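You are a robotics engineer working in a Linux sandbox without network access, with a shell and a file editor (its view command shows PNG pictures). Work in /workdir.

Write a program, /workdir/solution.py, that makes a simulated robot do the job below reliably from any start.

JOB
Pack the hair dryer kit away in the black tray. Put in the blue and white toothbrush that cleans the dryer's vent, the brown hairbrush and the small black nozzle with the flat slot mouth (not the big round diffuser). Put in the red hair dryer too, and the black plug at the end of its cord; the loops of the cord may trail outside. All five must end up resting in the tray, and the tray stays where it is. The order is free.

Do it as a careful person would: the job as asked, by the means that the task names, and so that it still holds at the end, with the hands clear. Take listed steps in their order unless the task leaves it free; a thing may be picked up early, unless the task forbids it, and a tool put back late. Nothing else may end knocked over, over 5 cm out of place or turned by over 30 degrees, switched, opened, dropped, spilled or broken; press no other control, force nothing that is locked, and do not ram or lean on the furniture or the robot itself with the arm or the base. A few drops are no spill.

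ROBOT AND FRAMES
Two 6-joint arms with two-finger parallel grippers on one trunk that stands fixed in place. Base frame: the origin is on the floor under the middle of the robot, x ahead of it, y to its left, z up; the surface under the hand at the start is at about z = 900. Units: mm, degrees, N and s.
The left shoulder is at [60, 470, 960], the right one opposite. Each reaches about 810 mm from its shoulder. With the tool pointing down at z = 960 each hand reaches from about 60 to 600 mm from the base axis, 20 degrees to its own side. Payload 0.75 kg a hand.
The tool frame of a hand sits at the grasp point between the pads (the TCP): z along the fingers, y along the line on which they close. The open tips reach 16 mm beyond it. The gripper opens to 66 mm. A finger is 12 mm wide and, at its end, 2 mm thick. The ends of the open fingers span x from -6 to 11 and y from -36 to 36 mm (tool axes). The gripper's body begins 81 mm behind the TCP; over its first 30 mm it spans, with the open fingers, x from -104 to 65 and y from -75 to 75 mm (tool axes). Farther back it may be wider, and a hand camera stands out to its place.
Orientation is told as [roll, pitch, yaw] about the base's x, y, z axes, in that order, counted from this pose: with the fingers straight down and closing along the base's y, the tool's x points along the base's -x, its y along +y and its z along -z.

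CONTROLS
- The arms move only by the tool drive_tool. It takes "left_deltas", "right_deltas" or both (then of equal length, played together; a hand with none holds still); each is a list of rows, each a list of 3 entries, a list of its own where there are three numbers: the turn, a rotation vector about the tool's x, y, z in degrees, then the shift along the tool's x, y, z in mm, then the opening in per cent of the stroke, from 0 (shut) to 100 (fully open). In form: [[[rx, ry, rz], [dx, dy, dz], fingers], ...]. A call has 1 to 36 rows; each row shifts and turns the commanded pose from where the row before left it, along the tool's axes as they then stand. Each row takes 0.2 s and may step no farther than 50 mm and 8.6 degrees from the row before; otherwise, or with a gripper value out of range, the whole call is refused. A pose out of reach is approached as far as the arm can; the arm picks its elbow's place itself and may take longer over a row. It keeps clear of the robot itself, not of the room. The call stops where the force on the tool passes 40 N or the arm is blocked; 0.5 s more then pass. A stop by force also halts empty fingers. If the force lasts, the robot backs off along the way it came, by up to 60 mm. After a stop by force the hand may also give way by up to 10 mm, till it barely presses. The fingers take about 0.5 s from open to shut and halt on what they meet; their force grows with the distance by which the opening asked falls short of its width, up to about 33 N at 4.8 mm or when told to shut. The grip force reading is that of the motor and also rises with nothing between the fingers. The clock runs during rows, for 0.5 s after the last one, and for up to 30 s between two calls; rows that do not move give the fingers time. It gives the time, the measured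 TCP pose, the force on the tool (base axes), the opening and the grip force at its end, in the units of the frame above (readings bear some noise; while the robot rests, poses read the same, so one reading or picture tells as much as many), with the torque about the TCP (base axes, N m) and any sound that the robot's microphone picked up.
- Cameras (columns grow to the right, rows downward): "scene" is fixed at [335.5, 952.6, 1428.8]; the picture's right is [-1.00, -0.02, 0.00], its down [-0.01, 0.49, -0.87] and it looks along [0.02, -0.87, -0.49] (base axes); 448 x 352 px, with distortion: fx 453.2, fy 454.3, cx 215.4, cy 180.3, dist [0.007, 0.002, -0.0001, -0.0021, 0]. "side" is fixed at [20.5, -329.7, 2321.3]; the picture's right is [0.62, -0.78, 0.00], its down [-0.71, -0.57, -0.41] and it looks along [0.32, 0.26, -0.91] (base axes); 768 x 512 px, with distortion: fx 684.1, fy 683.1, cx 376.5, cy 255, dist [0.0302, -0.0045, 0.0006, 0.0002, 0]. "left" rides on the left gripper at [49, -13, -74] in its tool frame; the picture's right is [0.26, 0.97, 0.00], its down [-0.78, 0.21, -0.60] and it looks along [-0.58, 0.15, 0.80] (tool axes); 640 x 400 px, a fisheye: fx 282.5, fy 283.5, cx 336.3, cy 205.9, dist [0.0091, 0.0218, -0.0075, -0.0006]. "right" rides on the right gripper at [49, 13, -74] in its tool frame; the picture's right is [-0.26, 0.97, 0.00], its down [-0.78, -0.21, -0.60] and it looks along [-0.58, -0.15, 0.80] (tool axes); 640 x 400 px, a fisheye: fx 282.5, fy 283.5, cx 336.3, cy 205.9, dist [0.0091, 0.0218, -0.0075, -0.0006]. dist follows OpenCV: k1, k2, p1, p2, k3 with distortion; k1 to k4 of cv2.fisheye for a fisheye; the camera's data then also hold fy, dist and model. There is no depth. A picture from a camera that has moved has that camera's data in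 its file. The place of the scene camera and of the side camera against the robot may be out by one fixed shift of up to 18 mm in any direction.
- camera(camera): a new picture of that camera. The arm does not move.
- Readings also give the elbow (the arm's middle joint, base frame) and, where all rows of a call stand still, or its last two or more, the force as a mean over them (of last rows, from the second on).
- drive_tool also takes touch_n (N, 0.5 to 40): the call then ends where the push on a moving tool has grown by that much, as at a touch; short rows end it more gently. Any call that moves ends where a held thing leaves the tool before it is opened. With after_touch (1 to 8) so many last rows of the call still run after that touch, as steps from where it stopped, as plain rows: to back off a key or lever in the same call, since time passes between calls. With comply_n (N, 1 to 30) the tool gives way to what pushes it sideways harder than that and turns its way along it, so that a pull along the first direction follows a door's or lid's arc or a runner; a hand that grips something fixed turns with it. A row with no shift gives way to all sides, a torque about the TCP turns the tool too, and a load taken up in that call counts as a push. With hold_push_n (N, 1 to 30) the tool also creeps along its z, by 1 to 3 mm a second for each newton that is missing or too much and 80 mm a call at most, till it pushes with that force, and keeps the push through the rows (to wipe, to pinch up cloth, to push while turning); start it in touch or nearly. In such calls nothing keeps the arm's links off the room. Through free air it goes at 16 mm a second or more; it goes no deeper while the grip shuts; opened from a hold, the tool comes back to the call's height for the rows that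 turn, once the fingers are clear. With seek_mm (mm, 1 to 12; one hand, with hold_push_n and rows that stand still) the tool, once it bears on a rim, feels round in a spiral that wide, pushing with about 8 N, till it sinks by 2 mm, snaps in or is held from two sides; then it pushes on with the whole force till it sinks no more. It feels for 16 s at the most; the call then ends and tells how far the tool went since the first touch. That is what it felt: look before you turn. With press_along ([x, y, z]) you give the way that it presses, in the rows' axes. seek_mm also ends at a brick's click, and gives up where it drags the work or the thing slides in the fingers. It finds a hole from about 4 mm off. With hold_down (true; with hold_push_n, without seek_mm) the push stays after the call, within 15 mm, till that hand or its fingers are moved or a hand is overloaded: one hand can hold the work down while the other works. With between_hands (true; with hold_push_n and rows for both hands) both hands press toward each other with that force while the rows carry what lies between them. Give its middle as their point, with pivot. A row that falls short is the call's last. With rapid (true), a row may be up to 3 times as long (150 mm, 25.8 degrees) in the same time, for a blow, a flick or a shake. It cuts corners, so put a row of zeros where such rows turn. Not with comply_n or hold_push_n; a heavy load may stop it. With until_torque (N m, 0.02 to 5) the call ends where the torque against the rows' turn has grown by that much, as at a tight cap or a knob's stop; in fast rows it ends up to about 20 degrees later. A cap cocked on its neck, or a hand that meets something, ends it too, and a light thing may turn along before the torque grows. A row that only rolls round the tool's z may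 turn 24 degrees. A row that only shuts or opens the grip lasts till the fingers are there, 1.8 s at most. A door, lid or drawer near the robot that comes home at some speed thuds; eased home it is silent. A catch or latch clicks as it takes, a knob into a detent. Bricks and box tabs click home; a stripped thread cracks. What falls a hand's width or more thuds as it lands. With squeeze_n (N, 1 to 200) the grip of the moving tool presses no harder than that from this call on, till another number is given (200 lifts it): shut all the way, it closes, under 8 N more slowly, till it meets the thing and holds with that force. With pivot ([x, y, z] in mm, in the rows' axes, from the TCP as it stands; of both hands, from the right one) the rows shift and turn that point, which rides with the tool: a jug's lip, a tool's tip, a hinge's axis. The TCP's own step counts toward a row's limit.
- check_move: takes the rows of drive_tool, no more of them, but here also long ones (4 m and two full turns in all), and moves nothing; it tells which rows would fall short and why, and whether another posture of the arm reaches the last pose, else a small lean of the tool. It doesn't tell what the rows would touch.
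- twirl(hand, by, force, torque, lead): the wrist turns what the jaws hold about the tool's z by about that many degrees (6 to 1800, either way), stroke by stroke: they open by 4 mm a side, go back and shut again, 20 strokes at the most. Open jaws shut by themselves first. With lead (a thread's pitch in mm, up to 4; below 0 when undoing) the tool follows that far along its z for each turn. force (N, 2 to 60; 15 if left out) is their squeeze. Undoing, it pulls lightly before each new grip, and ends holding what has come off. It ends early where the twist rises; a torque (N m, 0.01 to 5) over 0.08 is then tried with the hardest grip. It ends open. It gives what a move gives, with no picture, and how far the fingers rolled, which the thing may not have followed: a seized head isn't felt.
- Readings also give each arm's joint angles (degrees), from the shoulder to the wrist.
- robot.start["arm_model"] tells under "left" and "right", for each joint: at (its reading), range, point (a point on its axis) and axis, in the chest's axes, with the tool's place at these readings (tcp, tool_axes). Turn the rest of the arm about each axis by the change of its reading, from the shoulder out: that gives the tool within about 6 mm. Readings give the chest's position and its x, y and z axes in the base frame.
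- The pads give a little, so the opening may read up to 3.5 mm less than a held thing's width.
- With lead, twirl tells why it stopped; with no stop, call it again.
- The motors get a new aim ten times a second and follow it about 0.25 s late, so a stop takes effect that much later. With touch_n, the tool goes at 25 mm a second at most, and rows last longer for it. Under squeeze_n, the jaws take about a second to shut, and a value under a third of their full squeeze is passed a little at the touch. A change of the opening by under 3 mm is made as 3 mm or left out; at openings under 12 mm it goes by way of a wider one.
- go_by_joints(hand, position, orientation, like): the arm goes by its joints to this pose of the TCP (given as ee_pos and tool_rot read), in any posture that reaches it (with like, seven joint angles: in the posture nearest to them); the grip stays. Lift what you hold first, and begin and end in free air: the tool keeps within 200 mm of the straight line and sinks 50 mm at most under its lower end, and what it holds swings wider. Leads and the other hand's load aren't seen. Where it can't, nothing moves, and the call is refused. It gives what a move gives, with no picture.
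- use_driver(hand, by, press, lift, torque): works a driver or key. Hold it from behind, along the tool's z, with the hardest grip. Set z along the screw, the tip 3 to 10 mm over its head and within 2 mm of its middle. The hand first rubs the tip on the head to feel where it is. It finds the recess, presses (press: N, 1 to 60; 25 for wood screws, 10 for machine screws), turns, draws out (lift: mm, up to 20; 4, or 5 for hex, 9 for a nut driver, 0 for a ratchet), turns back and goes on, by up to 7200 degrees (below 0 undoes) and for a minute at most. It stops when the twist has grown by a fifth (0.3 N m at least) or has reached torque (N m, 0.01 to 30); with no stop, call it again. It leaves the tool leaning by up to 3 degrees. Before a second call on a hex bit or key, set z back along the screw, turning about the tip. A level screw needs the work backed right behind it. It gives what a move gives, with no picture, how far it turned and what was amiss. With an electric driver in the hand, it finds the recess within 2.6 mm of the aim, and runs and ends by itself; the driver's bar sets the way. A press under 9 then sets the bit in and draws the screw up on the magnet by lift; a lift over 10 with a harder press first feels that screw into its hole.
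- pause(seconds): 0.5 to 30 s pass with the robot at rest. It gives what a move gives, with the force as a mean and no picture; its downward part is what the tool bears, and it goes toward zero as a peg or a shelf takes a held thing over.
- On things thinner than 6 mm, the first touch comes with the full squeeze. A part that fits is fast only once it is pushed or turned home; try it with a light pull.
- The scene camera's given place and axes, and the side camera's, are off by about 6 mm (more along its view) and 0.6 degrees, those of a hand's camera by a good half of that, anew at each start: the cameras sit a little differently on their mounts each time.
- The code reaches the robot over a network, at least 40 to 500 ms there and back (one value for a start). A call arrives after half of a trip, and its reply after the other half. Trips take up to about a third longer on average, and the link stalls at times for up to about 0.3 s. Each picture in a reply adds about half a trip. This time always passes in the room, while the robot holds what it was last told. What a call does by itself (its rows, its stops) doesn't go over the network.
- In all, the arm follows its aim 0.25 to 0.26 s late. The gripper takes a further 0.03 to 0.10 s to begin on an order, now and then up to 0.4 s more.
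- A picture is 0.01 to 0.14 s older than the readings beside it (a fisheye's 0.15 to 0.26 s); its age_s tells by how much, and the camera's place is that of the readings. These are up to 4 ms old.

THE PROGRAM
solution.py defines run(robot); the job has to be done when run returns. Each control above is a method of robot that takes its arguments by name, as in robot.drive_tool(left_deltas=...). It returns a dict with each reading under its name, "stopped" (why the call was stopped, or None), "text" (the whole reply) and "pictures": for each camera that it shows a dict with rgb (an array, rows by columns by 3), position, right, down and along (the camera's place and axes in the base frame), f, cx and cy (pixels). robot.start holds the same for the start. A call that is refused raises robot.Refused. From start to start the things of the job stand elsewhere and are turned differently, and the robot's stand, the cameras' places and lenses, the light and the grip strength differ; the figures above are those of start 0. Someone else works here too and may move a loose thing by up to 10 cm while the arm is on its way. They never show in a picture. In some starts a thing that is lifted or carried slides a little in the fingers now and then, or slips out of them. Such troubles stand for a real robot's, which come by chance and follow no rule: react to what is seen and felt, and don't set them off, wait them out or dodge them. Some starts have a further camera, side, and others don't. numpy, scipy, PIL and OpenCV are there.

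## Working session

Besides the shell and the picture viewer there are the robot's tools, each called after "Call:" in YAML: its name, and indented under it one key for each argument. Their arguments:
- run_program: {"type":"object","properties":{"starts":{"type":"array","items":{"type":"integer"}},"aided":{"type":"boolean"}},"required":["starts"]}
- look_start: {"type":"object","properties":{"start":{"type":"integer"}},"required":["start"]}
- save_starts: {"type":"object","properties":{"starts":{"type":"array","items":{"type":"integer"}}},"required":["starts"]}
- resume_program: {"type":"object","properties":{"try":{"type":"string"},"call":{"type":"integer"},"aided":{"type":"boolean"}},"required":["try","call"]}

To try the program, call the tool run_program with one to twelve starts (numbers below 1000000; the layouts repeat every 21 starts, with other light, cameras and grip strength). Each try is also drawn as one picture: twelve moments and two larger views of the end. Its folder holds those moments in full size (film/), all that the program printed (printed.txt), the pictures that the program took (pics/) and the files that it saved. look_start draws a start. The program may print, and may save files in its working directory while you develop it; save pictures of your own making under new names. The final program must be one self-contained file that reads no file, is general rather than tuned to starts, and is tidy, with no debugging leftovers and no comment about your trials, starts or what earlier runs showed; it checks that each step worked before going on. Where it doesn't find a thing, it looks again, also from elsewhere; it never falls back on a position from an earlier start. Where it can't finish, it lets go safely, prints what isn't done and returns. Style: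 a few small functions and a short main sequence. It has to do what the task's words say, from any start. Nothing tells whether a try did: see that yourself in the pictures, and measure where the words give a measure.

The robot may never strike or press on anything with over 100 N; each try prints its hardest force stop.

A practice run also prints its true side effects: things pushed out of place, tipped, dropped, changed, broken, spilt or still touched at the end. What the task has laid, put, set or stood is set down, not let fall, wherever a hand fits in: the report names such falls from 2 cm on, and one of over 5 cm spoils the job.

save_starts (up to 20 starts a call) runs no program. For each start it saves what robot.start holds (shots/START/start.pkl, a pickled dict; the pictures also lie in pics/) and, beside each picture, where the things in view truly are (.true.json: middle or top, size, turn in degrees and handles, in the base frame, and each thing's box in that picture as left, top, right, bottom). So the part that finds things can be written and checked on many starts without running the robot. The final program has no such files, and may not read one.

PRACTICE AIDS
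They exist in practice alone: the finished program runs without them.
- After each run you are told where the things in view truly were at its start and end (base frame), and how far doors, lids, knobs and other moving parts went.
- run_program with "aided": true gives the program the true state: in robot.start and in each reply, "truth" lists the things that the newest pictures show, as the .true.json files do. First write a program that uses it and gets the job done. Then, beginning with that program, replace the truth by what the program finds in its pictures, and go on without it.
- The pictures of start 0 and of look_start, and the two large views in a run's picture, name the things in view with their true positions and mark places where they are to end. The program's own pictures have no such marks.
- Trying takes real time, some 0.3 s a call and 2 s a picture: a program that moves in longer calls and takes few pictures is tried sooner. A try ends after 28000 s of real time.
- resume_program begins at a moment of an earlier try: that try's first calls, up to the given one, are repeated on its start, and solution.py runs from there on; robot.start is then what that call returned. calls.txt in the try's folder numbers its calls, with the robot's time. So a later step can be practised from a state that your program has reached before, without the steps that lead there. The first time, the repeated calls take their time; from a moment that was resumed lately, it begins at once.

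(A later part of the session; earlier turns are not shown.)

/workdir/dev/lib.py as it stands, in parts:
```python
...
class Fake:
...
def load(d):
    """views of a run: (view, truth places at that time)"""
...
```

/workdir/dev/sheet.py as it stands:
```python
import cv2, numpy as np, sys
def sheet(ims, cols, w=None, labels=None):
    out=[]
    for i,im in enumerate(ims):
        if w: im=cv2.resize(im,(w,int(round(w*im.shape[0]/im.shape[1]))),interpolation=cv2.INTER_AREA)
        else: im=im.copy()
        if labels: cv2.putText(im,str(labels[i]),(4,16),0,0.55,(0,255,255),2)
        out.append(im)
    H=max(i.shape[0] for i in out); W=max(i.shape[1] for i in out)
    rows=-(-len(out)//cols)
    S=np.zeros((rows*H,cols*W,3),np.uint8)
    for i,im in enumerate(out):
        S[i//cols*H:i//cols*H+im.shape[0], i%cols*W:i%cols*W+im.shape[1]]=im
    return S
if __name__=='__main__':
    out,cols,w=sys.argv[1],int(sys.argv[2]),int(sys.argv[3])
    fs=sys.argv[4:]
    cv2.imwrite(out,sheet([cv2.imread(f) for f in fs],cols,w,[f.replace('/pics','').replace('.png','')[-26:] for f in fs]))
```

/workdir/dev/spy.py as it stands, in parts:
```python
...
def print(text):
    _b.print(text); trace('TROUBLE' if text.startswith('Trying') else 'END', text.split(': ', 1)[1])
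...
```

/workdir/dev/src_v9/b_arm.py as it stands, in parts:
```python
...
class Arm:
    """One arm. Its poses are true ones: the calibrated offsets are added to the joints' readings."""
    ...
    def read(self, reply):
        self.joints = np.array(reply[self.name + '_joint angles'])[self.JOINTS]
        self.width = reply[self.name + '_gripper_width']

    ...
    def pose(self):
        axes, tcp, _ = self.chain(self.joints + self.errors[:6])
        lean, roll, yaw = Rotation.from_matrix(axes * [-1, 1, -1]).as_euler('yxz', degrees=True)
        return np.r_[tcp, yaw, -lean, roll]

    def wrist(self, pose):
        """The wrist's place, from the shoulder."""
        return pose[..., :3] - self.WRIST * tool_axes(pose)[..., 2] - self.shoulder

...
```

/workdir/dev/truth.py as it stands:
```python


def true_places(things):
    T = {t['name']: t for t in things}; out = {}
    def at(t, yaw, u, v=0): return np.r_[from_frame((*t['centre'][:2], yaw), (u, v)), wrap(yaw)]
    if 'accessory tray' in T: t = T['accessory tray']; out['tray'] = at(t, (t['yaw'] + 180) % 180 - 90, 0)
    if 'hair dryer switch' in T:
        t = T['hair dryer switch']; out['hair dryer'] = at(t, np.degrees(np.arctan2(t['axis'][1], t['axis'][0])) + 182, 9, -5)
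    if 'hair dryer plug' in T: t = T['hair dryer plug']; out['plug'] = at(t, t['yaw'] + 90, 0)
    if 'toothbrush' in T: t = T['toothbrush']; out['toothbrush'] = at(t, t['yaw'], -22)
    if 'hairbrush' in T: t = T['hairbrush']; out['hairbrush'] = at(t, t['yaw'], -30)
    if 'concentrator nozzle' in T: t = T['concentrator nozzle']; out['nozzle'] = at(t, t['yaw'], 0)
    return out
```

```bash
cd /workdir/dev; export OMP_NUM_THREADS=1; awk '/PLAN hair dryer left/{p=1} /PLAN hairbrush/{p=0} p' ../runs/025_start235/trace.txt | cut -c1-150; awk '/PLAN toothbrush/{p=1} /PLAN nozzle/{p=0} p' ../runs/025_start246/trace.txt | cut -c1-150
```

```text
PLAN hair dryer left 31.9 grasp [  0.   32.8   0.  -10.  -28. ] goal [538.1  46.1  65.2] [-30.  -30.   65.2]
   look 36 call 159 left [ 491.4   39.6 1016.9   56.3  -10.3  -27.6]
   note hair dryer [520.  -5.  60.] TRUE [520.  -3.  61.] | 0.47 [520.  -5.  60.] 0.47 [520.  -5.  60.] 0.28 [ 587.   93. -118.]
   look 37 call 162 left [500.5  21.  998.5  60.4 -10.3 -28.4]
   note hair dryer [519.  -5.  60.] TRUE [520.  -3.  61.] | 0.45 [519.  -5.  60.] 0.45 [519.  -5.  60.] 0.26 [606.   9. 122.]
   take [-0.5 -0.4 -3.5 -0.2  0.1  0.7]
   width 33.2
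   height 32.0 2
   bring [518.3  -5.1 948.3] [ -1.8   1.6 -11.6   0.2   0.    0.8] 32.8
   bring [518.3  -5.1 965.3] [-0.2  0.2  5.4  0.3 -0.1  0.1] 32.4
   bring [538.1  46.1 965.3] [-21.2 -45.2  -4.9  -4.9   0.3   1.9] 32.4
TROUBLE the left arm was stopped in row 4 (left hand): the force on the tool passed its limit at 40 N (the readings are from after the stop); the comm
   look 38 call 178 left [ 487.5   35.9 1025.7   60.    -9.7  -24.8]
   look 39 call 181 left [ 396.9   97.2 1112.7  -10.    20.5   -0.3]
   look 40 call 184 left [ 455.8  155.3 1093.8  -75.    12.4   -0.3]
   look 41 call 187 left [ 475.5  166.8 1077.6 -129.9   -0.1    9.8]
   look 42 call 190 left [ 528.2  205.1 1087.5  -30.3   24.9   -0.6]
   tray [567.   77.3   0.7] 908 TRUE [567.  79.   1.]
   note hair dryer [516.   0.  54.] TRUE [518.   3.  56.] | 0.47 [516.   0.  54.] 0.47 [516.   0.  54.] 0.24 [ 596.   92. -118.]
   look 43 call 194 right [ 420.2  -43.4 1018.4   49.8    8.8   -0.5]
   note plug [438.  -6. 178.] TRUE [437.  -5. 177.] | 0.46 [438.  -6. 178.] 0.30 [ 437.  -18. -180.] 0.27 [513. -27.  40.]
PLAN hair dryer left 32.5 grasp [  0.   34.1 180.   15.   28. ] goal [537.4  46.9  65.7] [-30.  -30.   65.7]
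   look 44 call 199 left [ 497.5   50.1 1021.5 -126.2   13.5   27.3]
   note hair dryer [520.  -6.  58.] TRUE [518.   3.  56.] | 0.41 [520.  -6.  58.] 0.40 [519.  -5.  56.] 0.36 [604.  95. -94.]
   look 45 call 202 left [ 503.8   24.   992.  -121.4   15.4   28.1]
   note hair dryer [520.  -5.  58.] TRUE [518.   3.  56.] | 0.35 [520.  -5.  58.] 0.35 [519.  -3.  58.] 0.18 [ 577. -100.  -94.]
   take [  -0.9    0.1   -5.2 -360.3   -0.4   -0.4]
   width 34.0
   height 32.0 2
   bring [519.5  -5.  947.9] [-2.2  0.5 -4.4  0.   0.3 -0.7] 32.4
   bring [519.5  -5.  964.9] [ 0.5 -0.  -1.2  0.  -0.4  0. ] 32.4
   bring [537.4  46.9 964.9] [-17.2 -44.2  -7.6  -6.4  -0.6  -1.3] 32.4
TROUBLE the left arm was stopped in row 3 (left hand): the force on the tool passed its limit at 40 N (the readings are from after the stop); the comm
   look 46 call 218 left [ 495.8   41.  1029.9 -120.9   14.1   26.7]
   look 47 call 221 left [ 396.1   98.  1109.   -10.3   19.8    0.1]
   look 48 call 224 left [ 457.9  155.2 1095.   -74.9   12.8   -0.2]
   look 49 call 227 left [ 475.5  167.  1076.8 -129.9   -0.4    9.9]
   look 50 call 230 left [ 526.2  206.9 1087.2  -30.3   24.6   -0.7]
   tray [567.6  76.7   0.8] 796 TRUE [567.  78.   1.]
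   note hair dryer [528.   1.  54.] TRUE [528.   7.  54.] | 0.38 [528.   1.  54.] 0.37 [528.   3.  53.] 0.29 [611.  97. -98.]
   look 51 call 234 right [ 415.6  -38.1 1016.2   50.6    8.7   -0.5]
   note plug [437.  -9. 170.] TRUE [436.  -5. 175.] | 0.36 [437.  -9. 170.] 0.35 [437. -10. 168.] 0.23 [460. -82.  98.]
PLAN hair dryer left 42.4 grasp [  0.  33.   0. -15. -28.] goal [538.   46.3  65.8] [-30.  -30.   65.8]
   look 52 call 238 left [ 510.2   49.8 1017.6   53.9  -14.1  -27.3]
   note hair dryer [526.   5.  54.] TRUE [528.   7.  54.] | 0.46 [526.   5.  54.] 0.46 [526.   6.  54.] 0.22 [ 616.   92. -126.]
   look 53 call 241 left [509.2  38.4 991.2  53.6 -14.7 -28. ]
   note hair dryer [528.   6.  54.] TRUE [528.   7.  54.] | 0.42 [528.   6.  54.] 0.40 [534.   4.  60.] 0.16 [ 614.   96. -124.]
   take [-1.1 -0.9 -1.5 -0.7  0.6  0.7]
   width 36.0
   height 32.0 2
   bring [526.6   4.8 950.5] [-0.9  0.1 -4.5  0.2 -0.2  0.5] 35.6
   bring [526.6   4.8 967.5] [-0.3  0.1 -5.2  0.3 -0.2  0.1] 35.6
   bring [538.   46.3 967.5] [-10.8 -36.4  -9.1 -11.3   0.4   1.4] 35.2
TROUBLE the left arm was stopped in row 3 (left hand): the force on the tool passed its limit at 40 N (the readings are from after the stop); the comm
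   look 54 call 255 left [ 510.4   45.7 1024.1   53.9  -14.4  -26.4]
   look 55 call 258 left [ 395.    97.1 1112.6   -9.7   20.4    0. ]
   look 56 call 261 left [ 456.7  156.9 1093.9  -75.1   12.6   -0.1]
   look 57 call 264 left [ 475.4  166.2 1078.4 -130.1   -0.2    9.4]
   look 58 call 267 left [ 528.2  205.9 1086.1  -29.9   25.1   -0.6]
   tray [566.9  77.2   0.8] 874 TRUE [567.  78.   1.]
   note hair dryer [535.   2.  46.] TRUE [538.   5.  49.] | 0.41 [535.   2.  46.] 0.40 [525.  10.  36.] 0.16 [ 616.  101. -110.]
   look 59 call 271 right [ 414.4  -38.7 1020.3   50.5    9.1   -0.9]
   note plug [440.  -7. 172.] TRUE [438.  -4. 174.] | 0.37 [440.  -7. 172.] 0.37 [440.  -7. 172.] 0.24 [ 533.   -8. -136.]
PLAN hair dryer right 44.0 grasp [  0.   31.8   0.   40.  -20. ] goal [537.5  36.8  60.8] [-30.  -40.   60.8]
   look 60 call 274 right [ 458.8  -34.  1020.8   46.7   39.9  -20.2]
   note hair dryer [542.   6.  44.] TRUE [538.   5.  49.] | 0.58 [540.   9.  42.] 0.58 [542.   6.  44.] 0.25 [620. -62.  98.]
   look 61 call 277 right [500.2 -12.2 984.3  44.1  39.8 -19.7]
   note hair dryer [532.  -3.  48.] TRUE [538.   5.  49.] | 0.52 [532.  -3.  48.] 0.50 [542.   7.  44.] 0.45 [583.  89. -10.]
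   take [ 1.1  2.5  0.9 -0.5  0.8  0.1]
   width 34.4
   height 32.0 2
   bring [533.4  -0.2 951.7] [ -1.8  -2.4 -12.    0.7  -1.9   0.2] 34.4
   bring [533.4  -0.2 968.7] [-1.5 -0.3 -4.2  0.2 -0.4 -0.1] 34.4
   bring [537.5  36.8 968.7] [ 0.4 -0.7  7.4 -0.6  0.5 -0.1] 34.4
   bring [537.5  36.8 957.7] [ 2.6 -0.1  0.5  0.1  0.5 -0.1] 34.4
   bring [537.5  36.8 947.7] [-1.2  1.1  0.5  0.1  0.   0.1] 34.4
   bring [537.5  36.8 941.7] [-0.1 -0.2 -0.4  0.2 -0.3 -0.2] 34.4
   bring [537.5  36.8 937.7] [ 1.4  0.1  0.9 -0.5  0.4 -0.2] 34.4
   look 62 call 295 right [ 473.1  -13.7 1027.    60.8   40.8  -20.4]
   look 63 call 298 right [ 343.5  -44.6 1110.5    9.7   20.1    0.1]
   look 64 call 301 right [ 394.5  -83.5 1091.    75.1   12.4    0.3]
   look 65 call 304 right [ 407.4  -90.8 1077.9  130.    -0.4   -9.7]
   look 66 call 307 right [ 484.1  -95.1 1086.5   30.    24.7    0.3]
   tray [568.   76.    0.3] 777 TRUE [567.  78.   1.]
   note hair dryer [544.  44.  54.] TRUE [543.  41.  58.] | 0.51 [544.  44.  54.] 0.51 [544.  44.  54.] 0.27 [ 640.  111. -120.]
   look 67 call 310 right [ 414.   -38.5 1027.7   50.9   10.1   -0.3]
   note plug [439.  -6. 174.] TRUE [437.  -3. 178.] | 0.44 [439.  -6. 174.] 0.42 [439.  -5. 176.] 0.22 [392. -25. -76.]
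PLAN toothbrush left 21.8 grasp [20.  17.1  0.  25.   0. ] goal [385.8 141.2  70.4] [-140.    10.    70.4]
   look 65 call 273 left [ 599.3  305.9 1022.6   14.    24.1   -0.6]
   note toothbrush [629. 314.  14.] TRUE [627. 310.  14.] | 1.02 [629. 314.  14.] 1.02 [629. 314.  14.] 0.73 [ 614.  310. -166.]
   look 66 call 276 left [620.1 312.1 973.8  13.7  24.8   0.1]
   note toothbrush [628. 314.  14.] TRUE [627. 310.  14.] | 1.00 [628. 314.  14.] 1.00 [628. 314.  14.] 0.73 [ 614.  310. -166.]
   take [ 0.9 -0.2  0.1  0.1  0.1  0.3]
   width 13.8
   height 39.9 2
   look 67 call 283 left [647.8 319.2 917.2  14.1  25.1   0.3]
   bring [647.8 319.2 932.2] [-1.1  0.7 -6.2 -0.1 -0.7  0.6] 13.8
   bring [647.8 319.2 957.2] [-0.8 -0.2 -0.1 -0.  -0.3  0. ] 13.8
   look 68 call 287 left [647.  319.  957.6  14.1  24.8   0.3]
   swing toothbrush 0 lean 25.0 view 68 true 2 z 950.0 tcp 957.6
   bring [630.5 308.5 957.2] [ 0.5 -0.5 -2.1 -0.2  0.1 -0. ] 13.8
   look 69 call 290 left [630.6 308.2 955.4  18.3  25.2   0.2]
   swing toothbrush 0 lean 25.0 view 69 true 2 z 947.0 tcp 955.4
   bring [612.6 297.7 957.2] [-0.5  0.7  0.6  0.1 -0.1  0.3] 13.8
   look 70 call 293 left [611.5 298.8 958.   22.9  24.9   0.6]
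   swing toothbrush 0 lean 25.0 view 70 true 1 z 950.0 tcp 958.0
   bring [594.4 286.7 957.2] [ 0.1 -0.2  0.6  0.2  0.3 -0.2] 13.8
   look 71 call 296 left [593.8 286.8 957.5  27.3  25.3   0.1]
   swing toothbrush 0 lean 25.0 view 71 true 2 z 949.0 tcp 957.5
   bring [575.7 275.5 957.2] [ 1.3  0.6  0.6 -0.2  0.2 -0.1] 13.8
   look 72 call 299 left [576.1 275.6 958.1  31.2  25.2   0.2]
   swing toothbrush 0 lean 25.0 view 72 true 2 z 950.0 tcp 958.1
   bring [556.7 264.  957.2] [ 1.1 -0.2  0.   0.1 -0.2 -0.2] 13.8
   look 73 call 302 left [556.7 264.5 957.3  35.8  24.8   0.1]
   swing toothbrush 0 lean 25.0 view 73 true 2 z 949.0 tcp 957.3
   bring [537.2 252.3 957.2] [-0.1  0.2 -1.2  0.1  0.5  0.1] 13.8
   look 74 call 305 left [536.1 252.1 955.8  40.1  25.5   0.3]
   swing toothbrush 0 lean 25.0 view 74 true 2 z 949.0 tcp 955.8
   bring [517.4 240.2 957.2] [ 1.6 -0.7 -0.  -0.3  0.   0.1] 13.6
   look 75 call 308 left [519.  239.5 958.   44.1  25.1   0.1]
   swing toothbrush 0 lean 25.0 view 75 true 2 z 950.0 tcp 958.0
   bring [497.3 227.8 957.2] [-0.  -0.4  0.2  0.   0.2 -0.3] 13.6
   look 76 call 311 left [496.7 228.  957.8  48.8  25.3  -0.1]
   swing toothbrush 0 lean 25.0 view 76 true 2 z 950.0 tcp 957.8
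   bring [476.8 215.1 957.2] [ 1.   1.   0.9  0.1 -0.  -0.3] 13.6
   look 77 call 314 left [477.1 215.6 958.1  53.1  25.   -0.1]
   swing toothbrush 0 lean 25.0 view 77 true 2 z 950.0 tcp 958.1
   bring [456.1 201.9 957.2] [ 2.4  0.3  3.7  0.1  0.1 -0.6] 13.6
   look 78 call 317 left [458.8 202.  961.3  57.5  25.1  -0.7]
   swing toothbrush 0 lean 25.0 view 78 true 2 z 954.0 tcp 961.3
   bring [435.1 188.4 957.2] [-1.6  0.   1.2 -0.1 -0.   0.2] 13.6
   look 79 call 320 left [432.7 188.8 957.3  61.8  24.9   0.4]
   swing toothbrush 0 lean 25.0 view 79 true 1 z 949.0 tcp 957.3
   bring [413.9 174.5 957.2] [ 1.3 -1.3  2.1  0.   0.2 -0.6] 13.6
   look 80 call 323 left [415.  173.  959.1  66.2  25.1  -0.6]
   swing toothbrush 0 lean 25.0 view 80 true 2 z 952.0 tcp 959.1
   bring [392.5 160.1 957.2] [-0.3  0.2 -0.4 -0.4 -0.2 -0.1] 13.6
   look 81 call 326 left [392.  160.5 956.9  70.1  24.9  -0. ]
   swing toothbrush 0 lean 25.0 view 81 true 2 z 949.0 tcp 956.9
   bring [392.5 160.1 942.2] [-0.9 -0.2  0.3  0.2  0.2  0.1] 13.6
   bring [392.5 160.1 932.2] [ 0.1 -0.7  0.   0.1 -0.1 -0. ] 13.6
   bring [392.5 160.1 926.2] [-0.8  0.4  0.4 -0.   0.1  0.2] 13.6
   bring [392.5 160.1 922.2] [ 0.4  1.3  2.  -0.   0.1 -0. ] 13.6
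   look 82 call 336 left [ 377.6  113.  1026.1   70.6   25.1   -0.2]
   look 83 call 339 left [ 356.2  152.  1106.7  -10.2   19.9    0.1]
   look 84 call 342 left [ 455.6  184.2 1094.1  -75.1   12.5   -0.3]
   look 85 call 345 left [ 445.9  211.8 1075.5 -129.9    0.1    9.4]
   look 86 call 348 left [ 486.3  263.5 1089.6  -29.8   25.2   -0.2]
   tray [525.8 132.    0.4] 817 TRUE [519. 129.   0.]
   note hair dryer [499.  86.  58.] TRUE [492.  87.  58.] | 0.49 [499.  86.  58.] 0.48 [498.  86.  58.] 0.28 [ 594.  167. -126.]
   note hairbrush [537. 210. -10.] TRUE [538. 205. -11.] | 0.74 [537. 210. -10.] 0.73 [538. 210. -10.] 0.35 [512. 216. 166.]
   note toothbrush [407. 195.  70.] TRUE [400. 195.  70.] | 0.86 [407. 195.  70.] 0.70 [ 412.  210. -110.] 0.50 [390. 150.  70.]
   look 87 call 351 left [ 378.9   67.4 1028.5  -51.5   10.4    0.9]
   note plug [ 392.   53. -172.] TRUE [ 383.   51. -172.] | 0.53 [ 392.   53. -172.] 0.52 [ 391.   52. -172.] 0.23 [493. 117. -72.]
PLAN toothbrush left 16.0 grasp [  0.  14. 180.   0.   0.] goal [385.7 140.9  70.4] [-140.    10.    70.4]
   look 88 call 354 left [ 407.2  196.8 1019.7 -110.2    0.2   -0.8]
   note toothbrush [402. 188.  70.] TRUE [400. 195.  70.] | 0.93 [398. 177.  70.] 0.93 [402. 188.  70.] 0.70 [ 411.  211. -110.]
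   look 89 call 357 left [ 401.6  187.1  986.6 -110.     0.     0.5]
   note toothbrush [397. 173.  70.] TRUE [400. 195.  70.] | 0.85 [397. 173.  70.] 0.81 [402. 187.  70.] 0.74 [ 411.  212. -110.]
TROUBLE the toothbrush is not where it was.
PLAN toothbrush left 14.6 grasp [  0.   15.7 180.   10.    0. ] goal [405.4 181.1 250.4] [-120.    50.   250.4]
   look 90 call 361 left [ 404.8  190.9 1024.9 -110.    10.3    0.5]
   note toothbrush [404. 192.  70.] TRUE [400. 195.  70.] | 0.72 [404. 192.  70.] 0.69 [ 398.  175. -110.] 0.66 [396. 170.  70.]
   look 91 call 364 left [ 406.2  202.8  986.9 -110.    10.1    0.2]
   note toothbrush [398. 174.  70.] TRUE [400. 195.  70.] | 0.88 [398. 174.  70.] 0.85 [402. 185.  70.] 0.70 [ 397.  174. -112.]
   take [   0.4   -0.8    0.4 -360.2    0.2   -0.2]
   width 13.8
   height 34.0 3
   look 92 call 371 left [ 398.   173.8  919.3 -110.2   10.1   -0.3]
   bring [398.  173.7 935.1] [ 0.3 -1.8 -5.6  0.  -0.3 -0.7] 13.8
   bring [398.  173.7 954.1] [-0.9  1.2  1.3  0.2  0.  -0.2] 13.8
   look 93 call 375 left [ 397.5  174.7  956.7 -110.    10.3   -0.2]
   swing toothbrush 0 lean 10.0 view 93 true 7 z 960.0 tcp 956.7
   bring [398.  170.6 954.1] [-0.6  0.1 -1.8 -0.  -0.2  0.2] 13.8
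   look 94 call 378 left [ 397.5  170.8  953.  -101.9   10.     0.1]
   swing toothbrush 0 lean 10.0 view 94 true 7 z 956.0 tcp 953.0
   bring [398.2 168.3 954.1] [ 0.1  1.4 -2.  -0.2 -0.1 -0.4] 13.8
   look 95 call 381 left [398.5 169.5 952.9 -93.6  10.2  -0.4]
   swing toothbrush 0 lean 10.0 view 95 true 7 z 956.0 tcp 952.9
   bring [398.4 166.7 954.1] [ 0.2 -0.3  0.4 -0.1  0.2 -0.1] 13.8
   look 96 call 384 left [398.6 166.5 954.4 -85.3  10.4  -0.3]
   swing toothbrush 0 lean 10.0 view 96 true 7 z 957.0 tcp 954.4
   bring [398.5 165.9 954.1] [-0.6 -1.6  0.  -0.   0.1  0.1] 13.8
   look 97 call 387 left [398.  164.7 954.3 -76.6  10.2  -0. ]
   swing toothbrush 0 lean 10.0 view 97 true 7 z 957.0 tcp 954.3
   bring [398.5 165.8 954.1] [-0.5  0.5  0.  -0.3 -0.2 -0.2] 13.8
   look 98 call 390 left [398.2 166.5 954.1 -68.8   9.9  -0.3]
   swing toothbrush 0 lean 10.0 view 98 true 7 z 958.0 tcp 954.1
   bring [398.2 166.4 954.1] [ 0.8  0.  -0.1  0.2  0.1  0. ] 13.8
   look 99 call 393 left [399.  166.4 953.9 -59.9  10.2  -0.1]
   swing toothbrush 0 lean 10.0 view 99 true 7 z 957.0 tcp 953.9
   bring [397.5 167.7 954.1] [-1.  -0.4  0.3 -0.3  0.2  0.1] 13.8
   look 100 call 396 left [396.1 167.6 953.8 -51.9  10.3  -0.1]
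   swing toothbrush 0 lean 10.0 view 100 true 7 z 957.0 tcp 953.8
   bring [396.4 169.5 954.1] [ 1.  -0.5  0.4 -0.1  0.  -0.1] 13.8
   look 101 call 399 left [397.5 169.3 954.5 -43.5  10.2  -0.1]
   swing toothbrush 2 lean 10.0 view 101 true 7 z 958.0 tcp 954.5
   bring [394.7 171.9 954.1] [ 0.5 -0.1  1.2  0.  -0.  -0.1] 13.8
   look 102 call 402 left [394.8 172.1 954.7 -35.   10.   -0.3]
   swing toothbrush 2 lean 10.0 view 102 true 7 z 958.0 tcp 954.7
   bring [392.4 174.7 954.1] [ 0.1  0.6 -0.4 -0.4  0.2  0.1] 13.8
   look 103 call 405 left [391.9 174.7 953.7 -27.2  10.3   0. ]
   swing toothbrush 2 lean 10.0 view 103 true 7 z 957.0 tcp 953.7
   bring [389.4 177.9 954.1] [-0.6  1.1 -0.4  0.4 -0.1  0.5] 13.8
   look 104 call 408 left [388.8 178.9 954.4 -18.   10.    0.3]
   swing toothbrush 2 lean 10.0 view 104 true 7 z 957.0 tcp 954.4
   bring [394.  178.9 954.1] [ 0.5 -1.4  4.7 -0.1  0.6 -0.4] 13.8
   look 105 call 411 left [394.5 177.5 958.  -10.3  10.6  -0.4]
   swing toothbrush 2 lean 10.0 view 105 true 6 z 961.0 tcp 958.0
   bring [398.  180.2 954.1] [ 0.3 -0.2  0.2 -0.   0.1  0.1] 13.8
   look 106 call 414 left [398.6 179.6 954.1  -2.3  10.2  -0. ]
   swing toothbrush 2 lean 10.0 view 106 true 7 z 958.0 tcp 954.1
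   bring [401.3 181.4 954.1] [-1.8 -1.   0.3 -0.4 -0.4 -0.3] 13.8
   look 107 call 417 left [400.9 180.9 954.8   5.6  10.   -0.2]
   swing toothbrush 2 lean 10.0 view 107 true 7 z 958.0 tcp 954.8
   bring [403.8 182.6 954.1] [-0.7  1.  -0.4  0.1 -0.1  0.1] 13.8
   look 108 call 420 left [403.5 183.2 954.2  14.   10.   -0.1]
   swing toothbrush 2 lean 10.0 view 108 true 7 z 957.0 tcp 954.2
   bring [405.7 183.6 954.1] [ 0.3  0.9 -0.5 -0.1  0.   0.2] 13.8
   look 109 call 423 left [405.9 184.1 954.   22.   10.    0.1]
   swing toothbrush 2 lean 10.0 view 109 true 7 z 957.0 tcp 954.0
   bring [407.  184.3 954.1] [ 0.4 -0.2  0.9 -0.  -0.2 -0.2] 13.8
   look 110 call 426 left [407.7 183.7 954.6  30.    9.9  -0.3]
   swing toothbrush 2 lean 10.0 view 110 true 7 z 958.0 tcp 954.6
   bring [407.6 184.6 954.1] [-0.2  0.4 -0.3  0.1  0.1  0.2] 13.8
   look 111 call 429 left [407.5 185.  953.4  38.3  10.1   0.3]
   swing toothbrush 2 lean 10.0 view 111 true 7 z 957.0 tcp 953.4
   bring [407.7 184.6 954.1] [-0.7  0.1 -0.2 -0.4  0.1 -0.1] 13.6
   look 112 call 432 left [407.3 184.3 953.6  45.9  10.1  -0.1]
   swing toothbrush 2 lean 10.0 view 112 true 6 z 957.0 tcp 953.6
   bring [407.3 184.  954.1] [-0.4 -0.5  0.3 -0.1 -0.3 -0.1] 13.6
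   look 113 call 435 left [406.9 183.4 954.1  54.4   9.7  -0.1]
   swing toothbrush 0 lean 10.0 view 113 true 7 z 957.0 tcp 954.1
   bring [406.5 182.9 954.1] [-0.5  0.6  0.   0.1  0.1 -0.1] 13.8
   look 114 call 438 left [406.5 183.1 954.8  62.5  10.1  -0.1]
   swing toothbrush 0 lean 10.0 view 114 true 7 z 958.0 tcp 954.8
   bring [405.4 181.1 954.1] [-0.5  0.8 -0.9 -0.4  0.   0. ] 13.8
   look 115 call 441 left [404.4 181.9 953.1  70.1  10.    0.1]
   swing toothbrush 0 lean 10.0 view 115 true 7 z 956.0 tcp 953.1
   bring [405.4 181.1 941.1] [   1.    -0.3    0.3 -359.8    0.1   -0.1] 13.8
   bring [405.4 181.1 931.1] [  -0.6   -0.1   -1.9 -359.9    0.2    0.3] 13.8
   bring [405.4 181.1 925.1] [   0.7    0.6    1.  -359.8    0.    -0. ] 13.8
   bring [405.4 181.1 921.1] [  -0.4    0.3   -0.6 -360.2   -0.2   -0.2] 13.8
   look 116 call 451 left [ 398.   163.5 1025.6   69.8   10.3    0.5]
   look 117 call 454 left [ 354.6  151.4 1111.5   -9.8   20.5   -0.1]
   look 118 call 457 left [ 456.8  183.1 1093.8  -75.3   12.7   -0.3]
   look 119 call 460 left [ 445.9  211.2 1074.3 -130.    -0.     9.6]
   look 120 call 463 left [ 485.4  263.4 1090.9  -29.8   24.9   -0.1]
   tray [524.6 132.2   0.4] 773 TRUE [518. 129.   0.]
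   note hair dryer [499.  85.  58.] TRUE [491.  87.  58.] | 0.60 [499.  85.  58.] 0.60 [499.  86.  58.] 0.26 [ 590.  177. -120.]
   note hairbrush [537. 209. -10.] TRUE [538. 205. -11.] | 0.75 [537. 209. -10.] 0.74 [537. 210. -10.] 0.37 [508. 216. 168.]
   note toothbrush [ 395.  158. -110.] TRUE [ 388.  153. -112.] | 0.95 [ 395.  158. -110.] 0.84 [ 400.  173. -112.] 0.82 [390. 143.  70.]
   look 121 call 466 left [ 379.4   68.6 1027.3  -51.3   10.2    0.7]
   note plug 0 TRUE [ 382.   52. -172.] | 0.32 [ 352.   91. -132.] 0.27 [ 391.   53. -174.] 0.21 [489. 117. -72.]
   look 122 call 469 left [ 248.3  383.4 1171.    -0.5    5.7   -1.1]
   look 123 call 472 left [ 299.7  380.9 1168.2    0.3   27.8    0.1]
   look 124 call 475 left [ 449.1  369.9 1119.9   -0.    31.8   -0.1]
   look 125 call 478 left [ 401.2  258.4 1122.2   89.8    0.3   -0.4]
   look 126 call 481 left [ 329.9  149.8 1117.    -9.9   14.7    0.7]
   look 127 call 485 right [ 249.8 -380.1 1169.4   -0.2    5.1   -0.4]
   look 128 call 488 right [ 299.9 -379.7 1168.6    0.    27.7   -0. ]
   look 129 call 491 right [ 449.6 -369.9 1120.1    0.2   31.8   -0.1]
   look 130 call 494 right [ 401.5 -258.  1119.8  -90.1    0.1    0.4]
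   look 131 call 497 right [ 328.6 -150.3 1116.6   10.    14.8   -0.5]
   look 132 call 500 right [ 298.5  -23.7 1112.3    9.7   20.2   -0.1]
   look 133 call 503 right [ 355.6  -51.7 1090.1   75.1   11.9    0.1]
   look 134 call 506 right [ 365.6  -57.  1077.5  130.1   -0.    -9.9]
   look 135 call 509 right [ 436.3  -51.6 1088.4   30.1   24.6    0.2]
   look 136 call 512 right [ 354.3  -56.8 1090.3  -50.     0.2   10.2]
   look 137 call 516 left [ 350.3  148.3 1106.3  -10.    19.6    0.8]
   look 138 call 519 left [ 451.8  177.3 1090.9  -75.1   12.1   -0. ]
   look 139 call 522 left [ 439.7  208.  1075.9 -130.1   -0.     9.5]
   look 140 call 525 left [ 478.8  258.9 1089.5  -29.9   24.9   -0.6]
   look 141 call 528 left [ 449.4  167.3 1093.6   50.     0.5  -10.3]
survey [524.8 133.7   0.6] 2335 TRUE [518. 129.   0.] [-0.8  0.1  0.2  0.4 -0.8  0.5  0.  -0.3  0.1] [ 49.  -10.2 -73.7] [ 0.7  0.5 -0.3 -0.8 -2.8  0.
   note plug 0 TRUE [ 382.   52. -172.] | 0.27 [360. 117.  86.] 0.26 [ 470. -170.  160.] 0.26 [ 470. -170.  160.]
   look 142 call 531 left [ 374.5   65.5 1020.7  -29.8    9.8    0.7]
   note plug [ 393.   55. -174.] TRUE [ 382.   52. -172.] | 0.37 [359. 110.  86.] 0.33 [ 393.   55. -174.] 0.29 [479.  69.  82.]
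```

```bash
cd /workdir/dev; export OMP_NUM_THREADS=1; cat > z5.py <<'E'
from lib import *
L=pickle.load(open('/workdir/runs/025_start235/log.pkl','rb'))
arm=Arm(Fake(L[0][-1]),'left')
for i in list(range(166,178))+list(range(208,217))+list(range(246,254)):
    n,kw,r=L[i]
    if 'left_ee_pos' not in r: continue
    arm.read(r)
    print(i,n,len(kw.get('left_deltas',[])),np.array(r['left_ee_pos']),'F',np.array(r['left_wrist_force']),'T',np.array(r['left_torque']),'q',arm.joints,'reach',np.linalg.norm(arm.wrist(arm.pose)).round(),(r['stopped'] or '')[:60])
print(L[0][-1]['arm_model']['left']['range'])
L=pickle.load(open('/workdir/runs/025_start246/log.pkl','rb'))
for i in range(276,352):
    n,kw,r=L[i]
    t=[t for t in r.get('truth',[]) if t['name']=='toothbrush']
    if 'left_ee_pos' in r and (t or i>325): print(i,n,r['time_s'],np.array(r['left_ee_pos']),r['left_gripper_width'],[(np.array(x['centre']),x['yaw'],x['tilt']) for x in t] if r.get('pictures') else '')
E
python z5.py
```

```text
166 drive_tool 2 [516.9  -8.1 941.2] F [-13.7  14.8  -0.3] T [ 0.2  0.3 -0.1] q [ 46.   47.5  43.3   1.1  59.1 105.9] reach 582.0 
167 drive_tool 2 [516.8  -8.7 936.2] F [-24.   24.4  -5.6] T [-0.2 -0.3 -0. ] q [ 46.   48.3  42.7   1.2  59.6 105.9] reach 583.0 
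168 drive_tool 2 [517.1  -9.  935.6] F [-7.4  8.4  0.1] T [-0.  -0.1  0.1] q [ 46.   48.7  41.9   1.2  60.1 105.9] reach 584.0 
169 drive_tool 2 [515.5  -7.6 939.4] F [-22.6  22.7  -9.1] T [-0.3 -0.1 -0.1] q [ 46.   48.7  41.    1.2  61.8 106.3] reach 585.0 
170 drive_tool 2 [517.   -8.5 973.8] F [-26.1  26.6 -10.6] T [-0.3 -0.1 -0.1] q [ 46.   49.3  33.6   1.   67.8 106.6] reach 594.0 
171 drive_tool 6 [515.7  -2.9 963.2] F [-26.   27.1 -11.6] T [-0.2 -0.2  0. ] q [ 45.7  48.4  36.9   1.1  66.6 106.6] reach 591.0 stopped in row 3 (left hand): the force on the tool passed i
172 drive_tool 3 [515.   -2.5 948.7] F [ 21.1 -19.4   2.6] T [ 0.2  0.5 -0.1] q [ 45.8  48.5  39.2   1.1  64.9 106.7] reach 588.0 
173 drive_tool 2 [514.   -2.4 944.1] F [  9.7 -10.   -3.3] T [-0.1 -0.1  0. ] q [ 45.8  48.5  40.1   1.3  64.3 106.1] reach 587.0 
174 drive_tool 5 [511.7   0.4 948.2] F [-6.7  6.1 -0.7] T [ 0.2  0.  -0. ] q [ 45.7  47.2  41.7   1.4  64.  106. ] reach 584.0 stopped in row 4 (left hand): the force on the tool passed i
175 drive_tool 6 [ 487.5   30.8 1018.2] F [ 21.1 -22.    5.2] T [-0.2 -0.3  0.1] q [ 45.4  36.1  48.2   1.1  69.1 105.8] reach 575.0 
176 drive_tool 2 [ 487.    32.7 1027.4] F [ 5.9 -6.  -3.4] T [-0.  -0.1 -0. ] q [ 45.2  35.8  47.    1.7  70.5 105.8] reach 577.0 
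177 pause 0 [ 487.2   32.8 1028.7] F [ 6.6 -7.  -3.8] T [-0.  -0.1  0. ] q [ 45.1  35.8  46.9   1.7  70.5 105.9] reach 577.0 
208 drive_tool 2 [518.6  -8.7 934.9] F [-5.1  5.9  1.9] T [-0.1 -0.1 -0.1] q [ 44.   48.2  43.6   8.7  58.4 -81.4] reach 582.0 
209 drive_tool 3 [516.7  -8.1 945.1] F [ -8.4   6.9 -12.1] T [-0.2 -0.2  0. ] q [ 44.   48.1  41.6   8.8  61.1 -80.9] reach 585.0 
210 drive_tool 3 [519.4  -7.9 965.2] F [-19.3  20.2  -9.6] T [-0.2 -0.2  0. ] q [ 44.1  48.5  37.1   7.6  64.5 -79.8] reach 590.0 
211 drive_tool 6 [519.   -1.1 959.7] F [-25.4  24.4 -10.5] T [-0.3 -0.1  0.1] q [ 43.6  47.2  40.5   7.7  63.2 -79.3] reach 586.0 stopped in row 3 (left hand): the force on the tool passed i
212 drive_tool 3 [520.   -2.7 951. ] F [ 7.5 -6.2  5. ] T [ 0.2  0.4 -0.1] q [ 43.7  47.4  41.7   7.7  61.5 -79.6] reach 584.0 
213 drive_tool 2 [519.   -2.8 950.5] F [-19.7  19.7  -5.5] T [-0.2 -0.4  0. ] q [ 43.7  47.4  41.7   7.8  61.7 -79.9] reach 584.0 
214 drive_tool 5 [510.2  10.6 972.2] F [ 24.6 -23.5   3.1] T [-0.2 -0.3  0.1] q [ 43.4  42.8  46.1   8.   62.5 -80.2] reach 578.0 
215 drive_tool 4 [ 494.8   40.2 1029.7] F [ 22.4 -20.4   4.5] T [-0.2 -0.3  0.1] q [ 42.1  33.8  51.1   8.4  66.5 -81. ] reach 570.0 
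216 drive_tool 2 [ 495.4   38.4 1031.8] F [-21.5  19.8 -10.4] T [-0.3 -0.2  0. ] q [ 42.4  34.2  50.    7.8  66.9 -80. ] reach 571.0 
246 drive_tool 2 [526.2   1.3 937.7] F [-27.1  24.9  -0.2] T [-0.3 -0.2  0.1] q [42.  49.2 41.1 12.1 61.7 91.4] reach 585.0 
247 drive_tool 2 [525.6   1.6 947. ] F [-28.7  25.   -9.3] T [-0.3 -0.1  0.1] q [42.  49.5 38.4 11.9 64.5 92.3] reach 589.0 
248 drive_tool 2 [525.8   2.2 962.9] F [-24.3  21.9 -10.4] T [-0.3 -0.1  0. ] q [42.  49.5 35.4 11.5 67.  93.1] reach 592.0 
249 drive_tool 7 [526.    6.2 959.6] F [-28.2  25.8 -11.2] T [-0.2 -0.2  0.1] q [41.7 48.7 37.5 11.3 66.1 93.6] reach 590.0 stopped in row 3 (left hand): the force on the tool passed i
250 drive_tool 2 [527.1   4.5 960.4] F [ 12.6 -11.2   5.1] T [ 0.3  0.3 -0.1] q [41.9 49.1 36.7 11.1 66.2 93.8] reach 591.0 
251 drive_tool 5 [519.2  19.3 981.7] F [ 25.8 -23.6   2.7] T [-0.2 -0.3  0.1] q [41.2 44.6 40.7 11.6 67.7 92.7] reach 586.0 
252 drive_tool 3 [ 508.8   42.1 1029.6] F [ 25.4 -22.4   7.5] T [-0.2 -0.3  0.1] q [40.  38.1 43.4 11.8 71.5 92.5] reach 582.0 
253 drive_tool 2 [ 510.    42.7 1025.6] F [ 2.  -3.8  4.4] T [ 0.1 -0.   0. ] q [39.9 38.1 44.2 11.9 70.7 92.2] reach 581.0 
[[-175.0, 175.0], [-104.0, 70.0], [0.0, 0.0], [2.0, 178.0], [-175.0, 175.0], [-105.0, 126.0], [-175.0, 175.0]]
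277 drive_tool 487.4 [631.7 311.4 949.1] 36.0 
278 drive_tool 488.8 [638.2 312.1 937.7] 36.0 
279 drive_tool 490.1 [640.4 313.1 921.2] 36.0 
280 drive_tool 491.1 [644.  314.  918.5] 36.0 
281 drive_tool 492.3 [644.6 313.6 918.2] 13.8 
282 pause 493.4 [644.8 313.7 918.2] 13.8 
284 drive_tool 494.7 [643.5 314.5 927. ] 13.8 
285 drive_tool 495.7 [643.7 313.7 958.5] 13.8 
286 pause 496.8 [643.9 314.  959.3] 13.8 
288 drive_tool 498.3 [627.7 303.4 956.8] 13.8 
289 pause 499.4 [627.2 303.5 956.7] 13.8 
291 drive_tool 501.0 [608.8 294.3 959.2] 13.8 
292 pause 502.1 [608.4 294.5 959.4] 13.8 
294 drive_tool 503.4 [591.1 282.9 958.9] 13.8 
295 pause 504.5 [590.6 283.2 958.8] 13.8 
297 drive_tool 505.9 [573.5 271.9 959.2] 13.8 
298 pause 506.9 [573.1 271.9 959.3] 13.8 
300 drive_tool 508.3 [554.4 259.9 959.2] 13.8 
301 pause 509.4 [553.4 260.5 958.9] 13.8 
303 drive_tool 510.9 [533.7 248.6 958. ] 13.8 
304 pause 512.0 [532.9 249.  957.9] 13.8 
306 drive_tool 513.6 [515.6 236.7 959.2] 13.6 
307 pause 514.6 [515.4 236.7 959.4] 13.6 
309 drive_tool 516.2 [493.8 224.7 959.5] 13.6 
310 pause 517.3 [493.5 224.8 959.5] 13.6 
312 drive_tool 518.8 [474.  213.2 960. ] 13.6 
313 pause 519.9 [473.7 213.3 960.1] 13.6 
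315 drive_tool 521.7 [454.9 199.6 963.4] 13.6 
316 pause 522.7 [454.9 199.4 963.5] 13.6 
318 drive_tool 524.3 [430.  186.2 960.4] 13.6 
319 pause 525.4 [429.1 186.4 959.5] 13.6 
321 drive_tool 526.9 [411.5 171.4 961.7] 13.6 
322 pause 528.0 [411.  171.  961.6] 13.6 
324 drive_tool 529.4 [388.2 158.6 959.2] 13.6 
325 pause 530.4 [388.1 158.3 959.2] 13.6 
327 drive_tool 532.0 [387.8 158.  944.5] 13.6 
328 drive_tool 533.2 [388.7 157.9 934.4] 13.6 
329 drive_tool 534.2 [388.4 158.9 929.2] 13.6 
330 drive_tool 534.9 [388.9 159.3 926.4] 13.6 
331 drive_tool 537.4 [388.9 159.2 926.6] 27.6 
332 drive_tool 539.0 [384.8 145.1 955.6] 27.6 
333 drive_tool 540.6 [ 373.   115.1 1026.1] 27.6 
334 drive_tool 542.4 [ 372.4  111.7 1028.4] 65.6 
335 pause 543.5 [ 372.3  111.4 1028.5] 65.6 
337 drive_tool 547.6 [ 352.4  151.3 1107.6] 65.6 
338 pause 548.6 [ 352.1  151.5 1107.7] 65.6 
340 drive_tool 552.4 [ 450.7  181.5 1094.5] 65.6 
341 pause 553.5 [ 451.1  181.7 1094.7] 65.6 
343 drive_tool 556.6 [ 441.6  209.9 1076.3] 65.6 
344 pause 557.6 [ 441.5  210.  1076.3] 65.6 
346 drive_tool 562.4 [ 480.9  259.4 1090.7] 65.6 
347 pause 563.5 [ 482.1  260.2 1090.2] 65.6 
349 drive_tool 580.4 [ 373.7   66.8 1029.9] 65.6 
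350 pause 581.5 [ 373.7   66.3 1029.3] 65.6 
```

```bash
cd /workdir/dev; export OMP_NUM_THREADS=1; cat > z6.py <<'E'
from lib import *
L=pickle.load(open('/workdir/runs/025_start246/log.pkl','rb'))
for i in range(276,352):
    n,kw,r=L[i]
    if 'left_ee_pos' in r: p=np.array(r['left_ee_pos'])
    t=[t for t in r.get('truth',[]) if t['name']=='toothbrush']
    if r.get('pictures') and t: print(i,n,p,[(np.array(x['centre']),np.array(x['centre'])-p,x['yaw'],x['tilt']) for x in t])
for d in sorted(glob.glob('/workdir/runs/02[0235]*')):
    L=pickle.load(open(d+'/log.pkl','rb')); out=[]
    for name in 'left','right':
        arm=Arm(Fake(L[0][-1]),name); rows=[]
        for n,kw,r in L[1:]:
            if name+'_deltas' in kw:
                arm.read(r); rows.append((np.linalg.norm(r[name+'_wrist_force']),arm.joints[2],np.linalg.norm(arm.wrist(arm.pose)),arm.pose[2],arm.width))
        rows=np.array(rows); k=rows[:,0].argmax()
        out.append('%s maxF %4.1f elbow %2.0f reach %3.0f z %4.0f w %2.0f; min elbow %2.0f; F*sin %4.1f'%(name[0],*rows[k],rows[:,1].min(),np.percentile(rows[:,0]*np.sin(np.radians(rows[:,1])),90)))
    print(d[-12:],' | '.join(out))
E
python z6.py
```

```text
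Traceback (most recent call last):
  File "/workdir/dev/z6.py", line 7, in <module>
    if r.get('pictures') and t: print(i,n,p,[(np.array(x['centre']),np.array(x['centre'])-p,x['yaw'],x['tilt']) for x in t])
                                          ^
NameError: name 'p' is not defined. Did you mean: 'np'?
```

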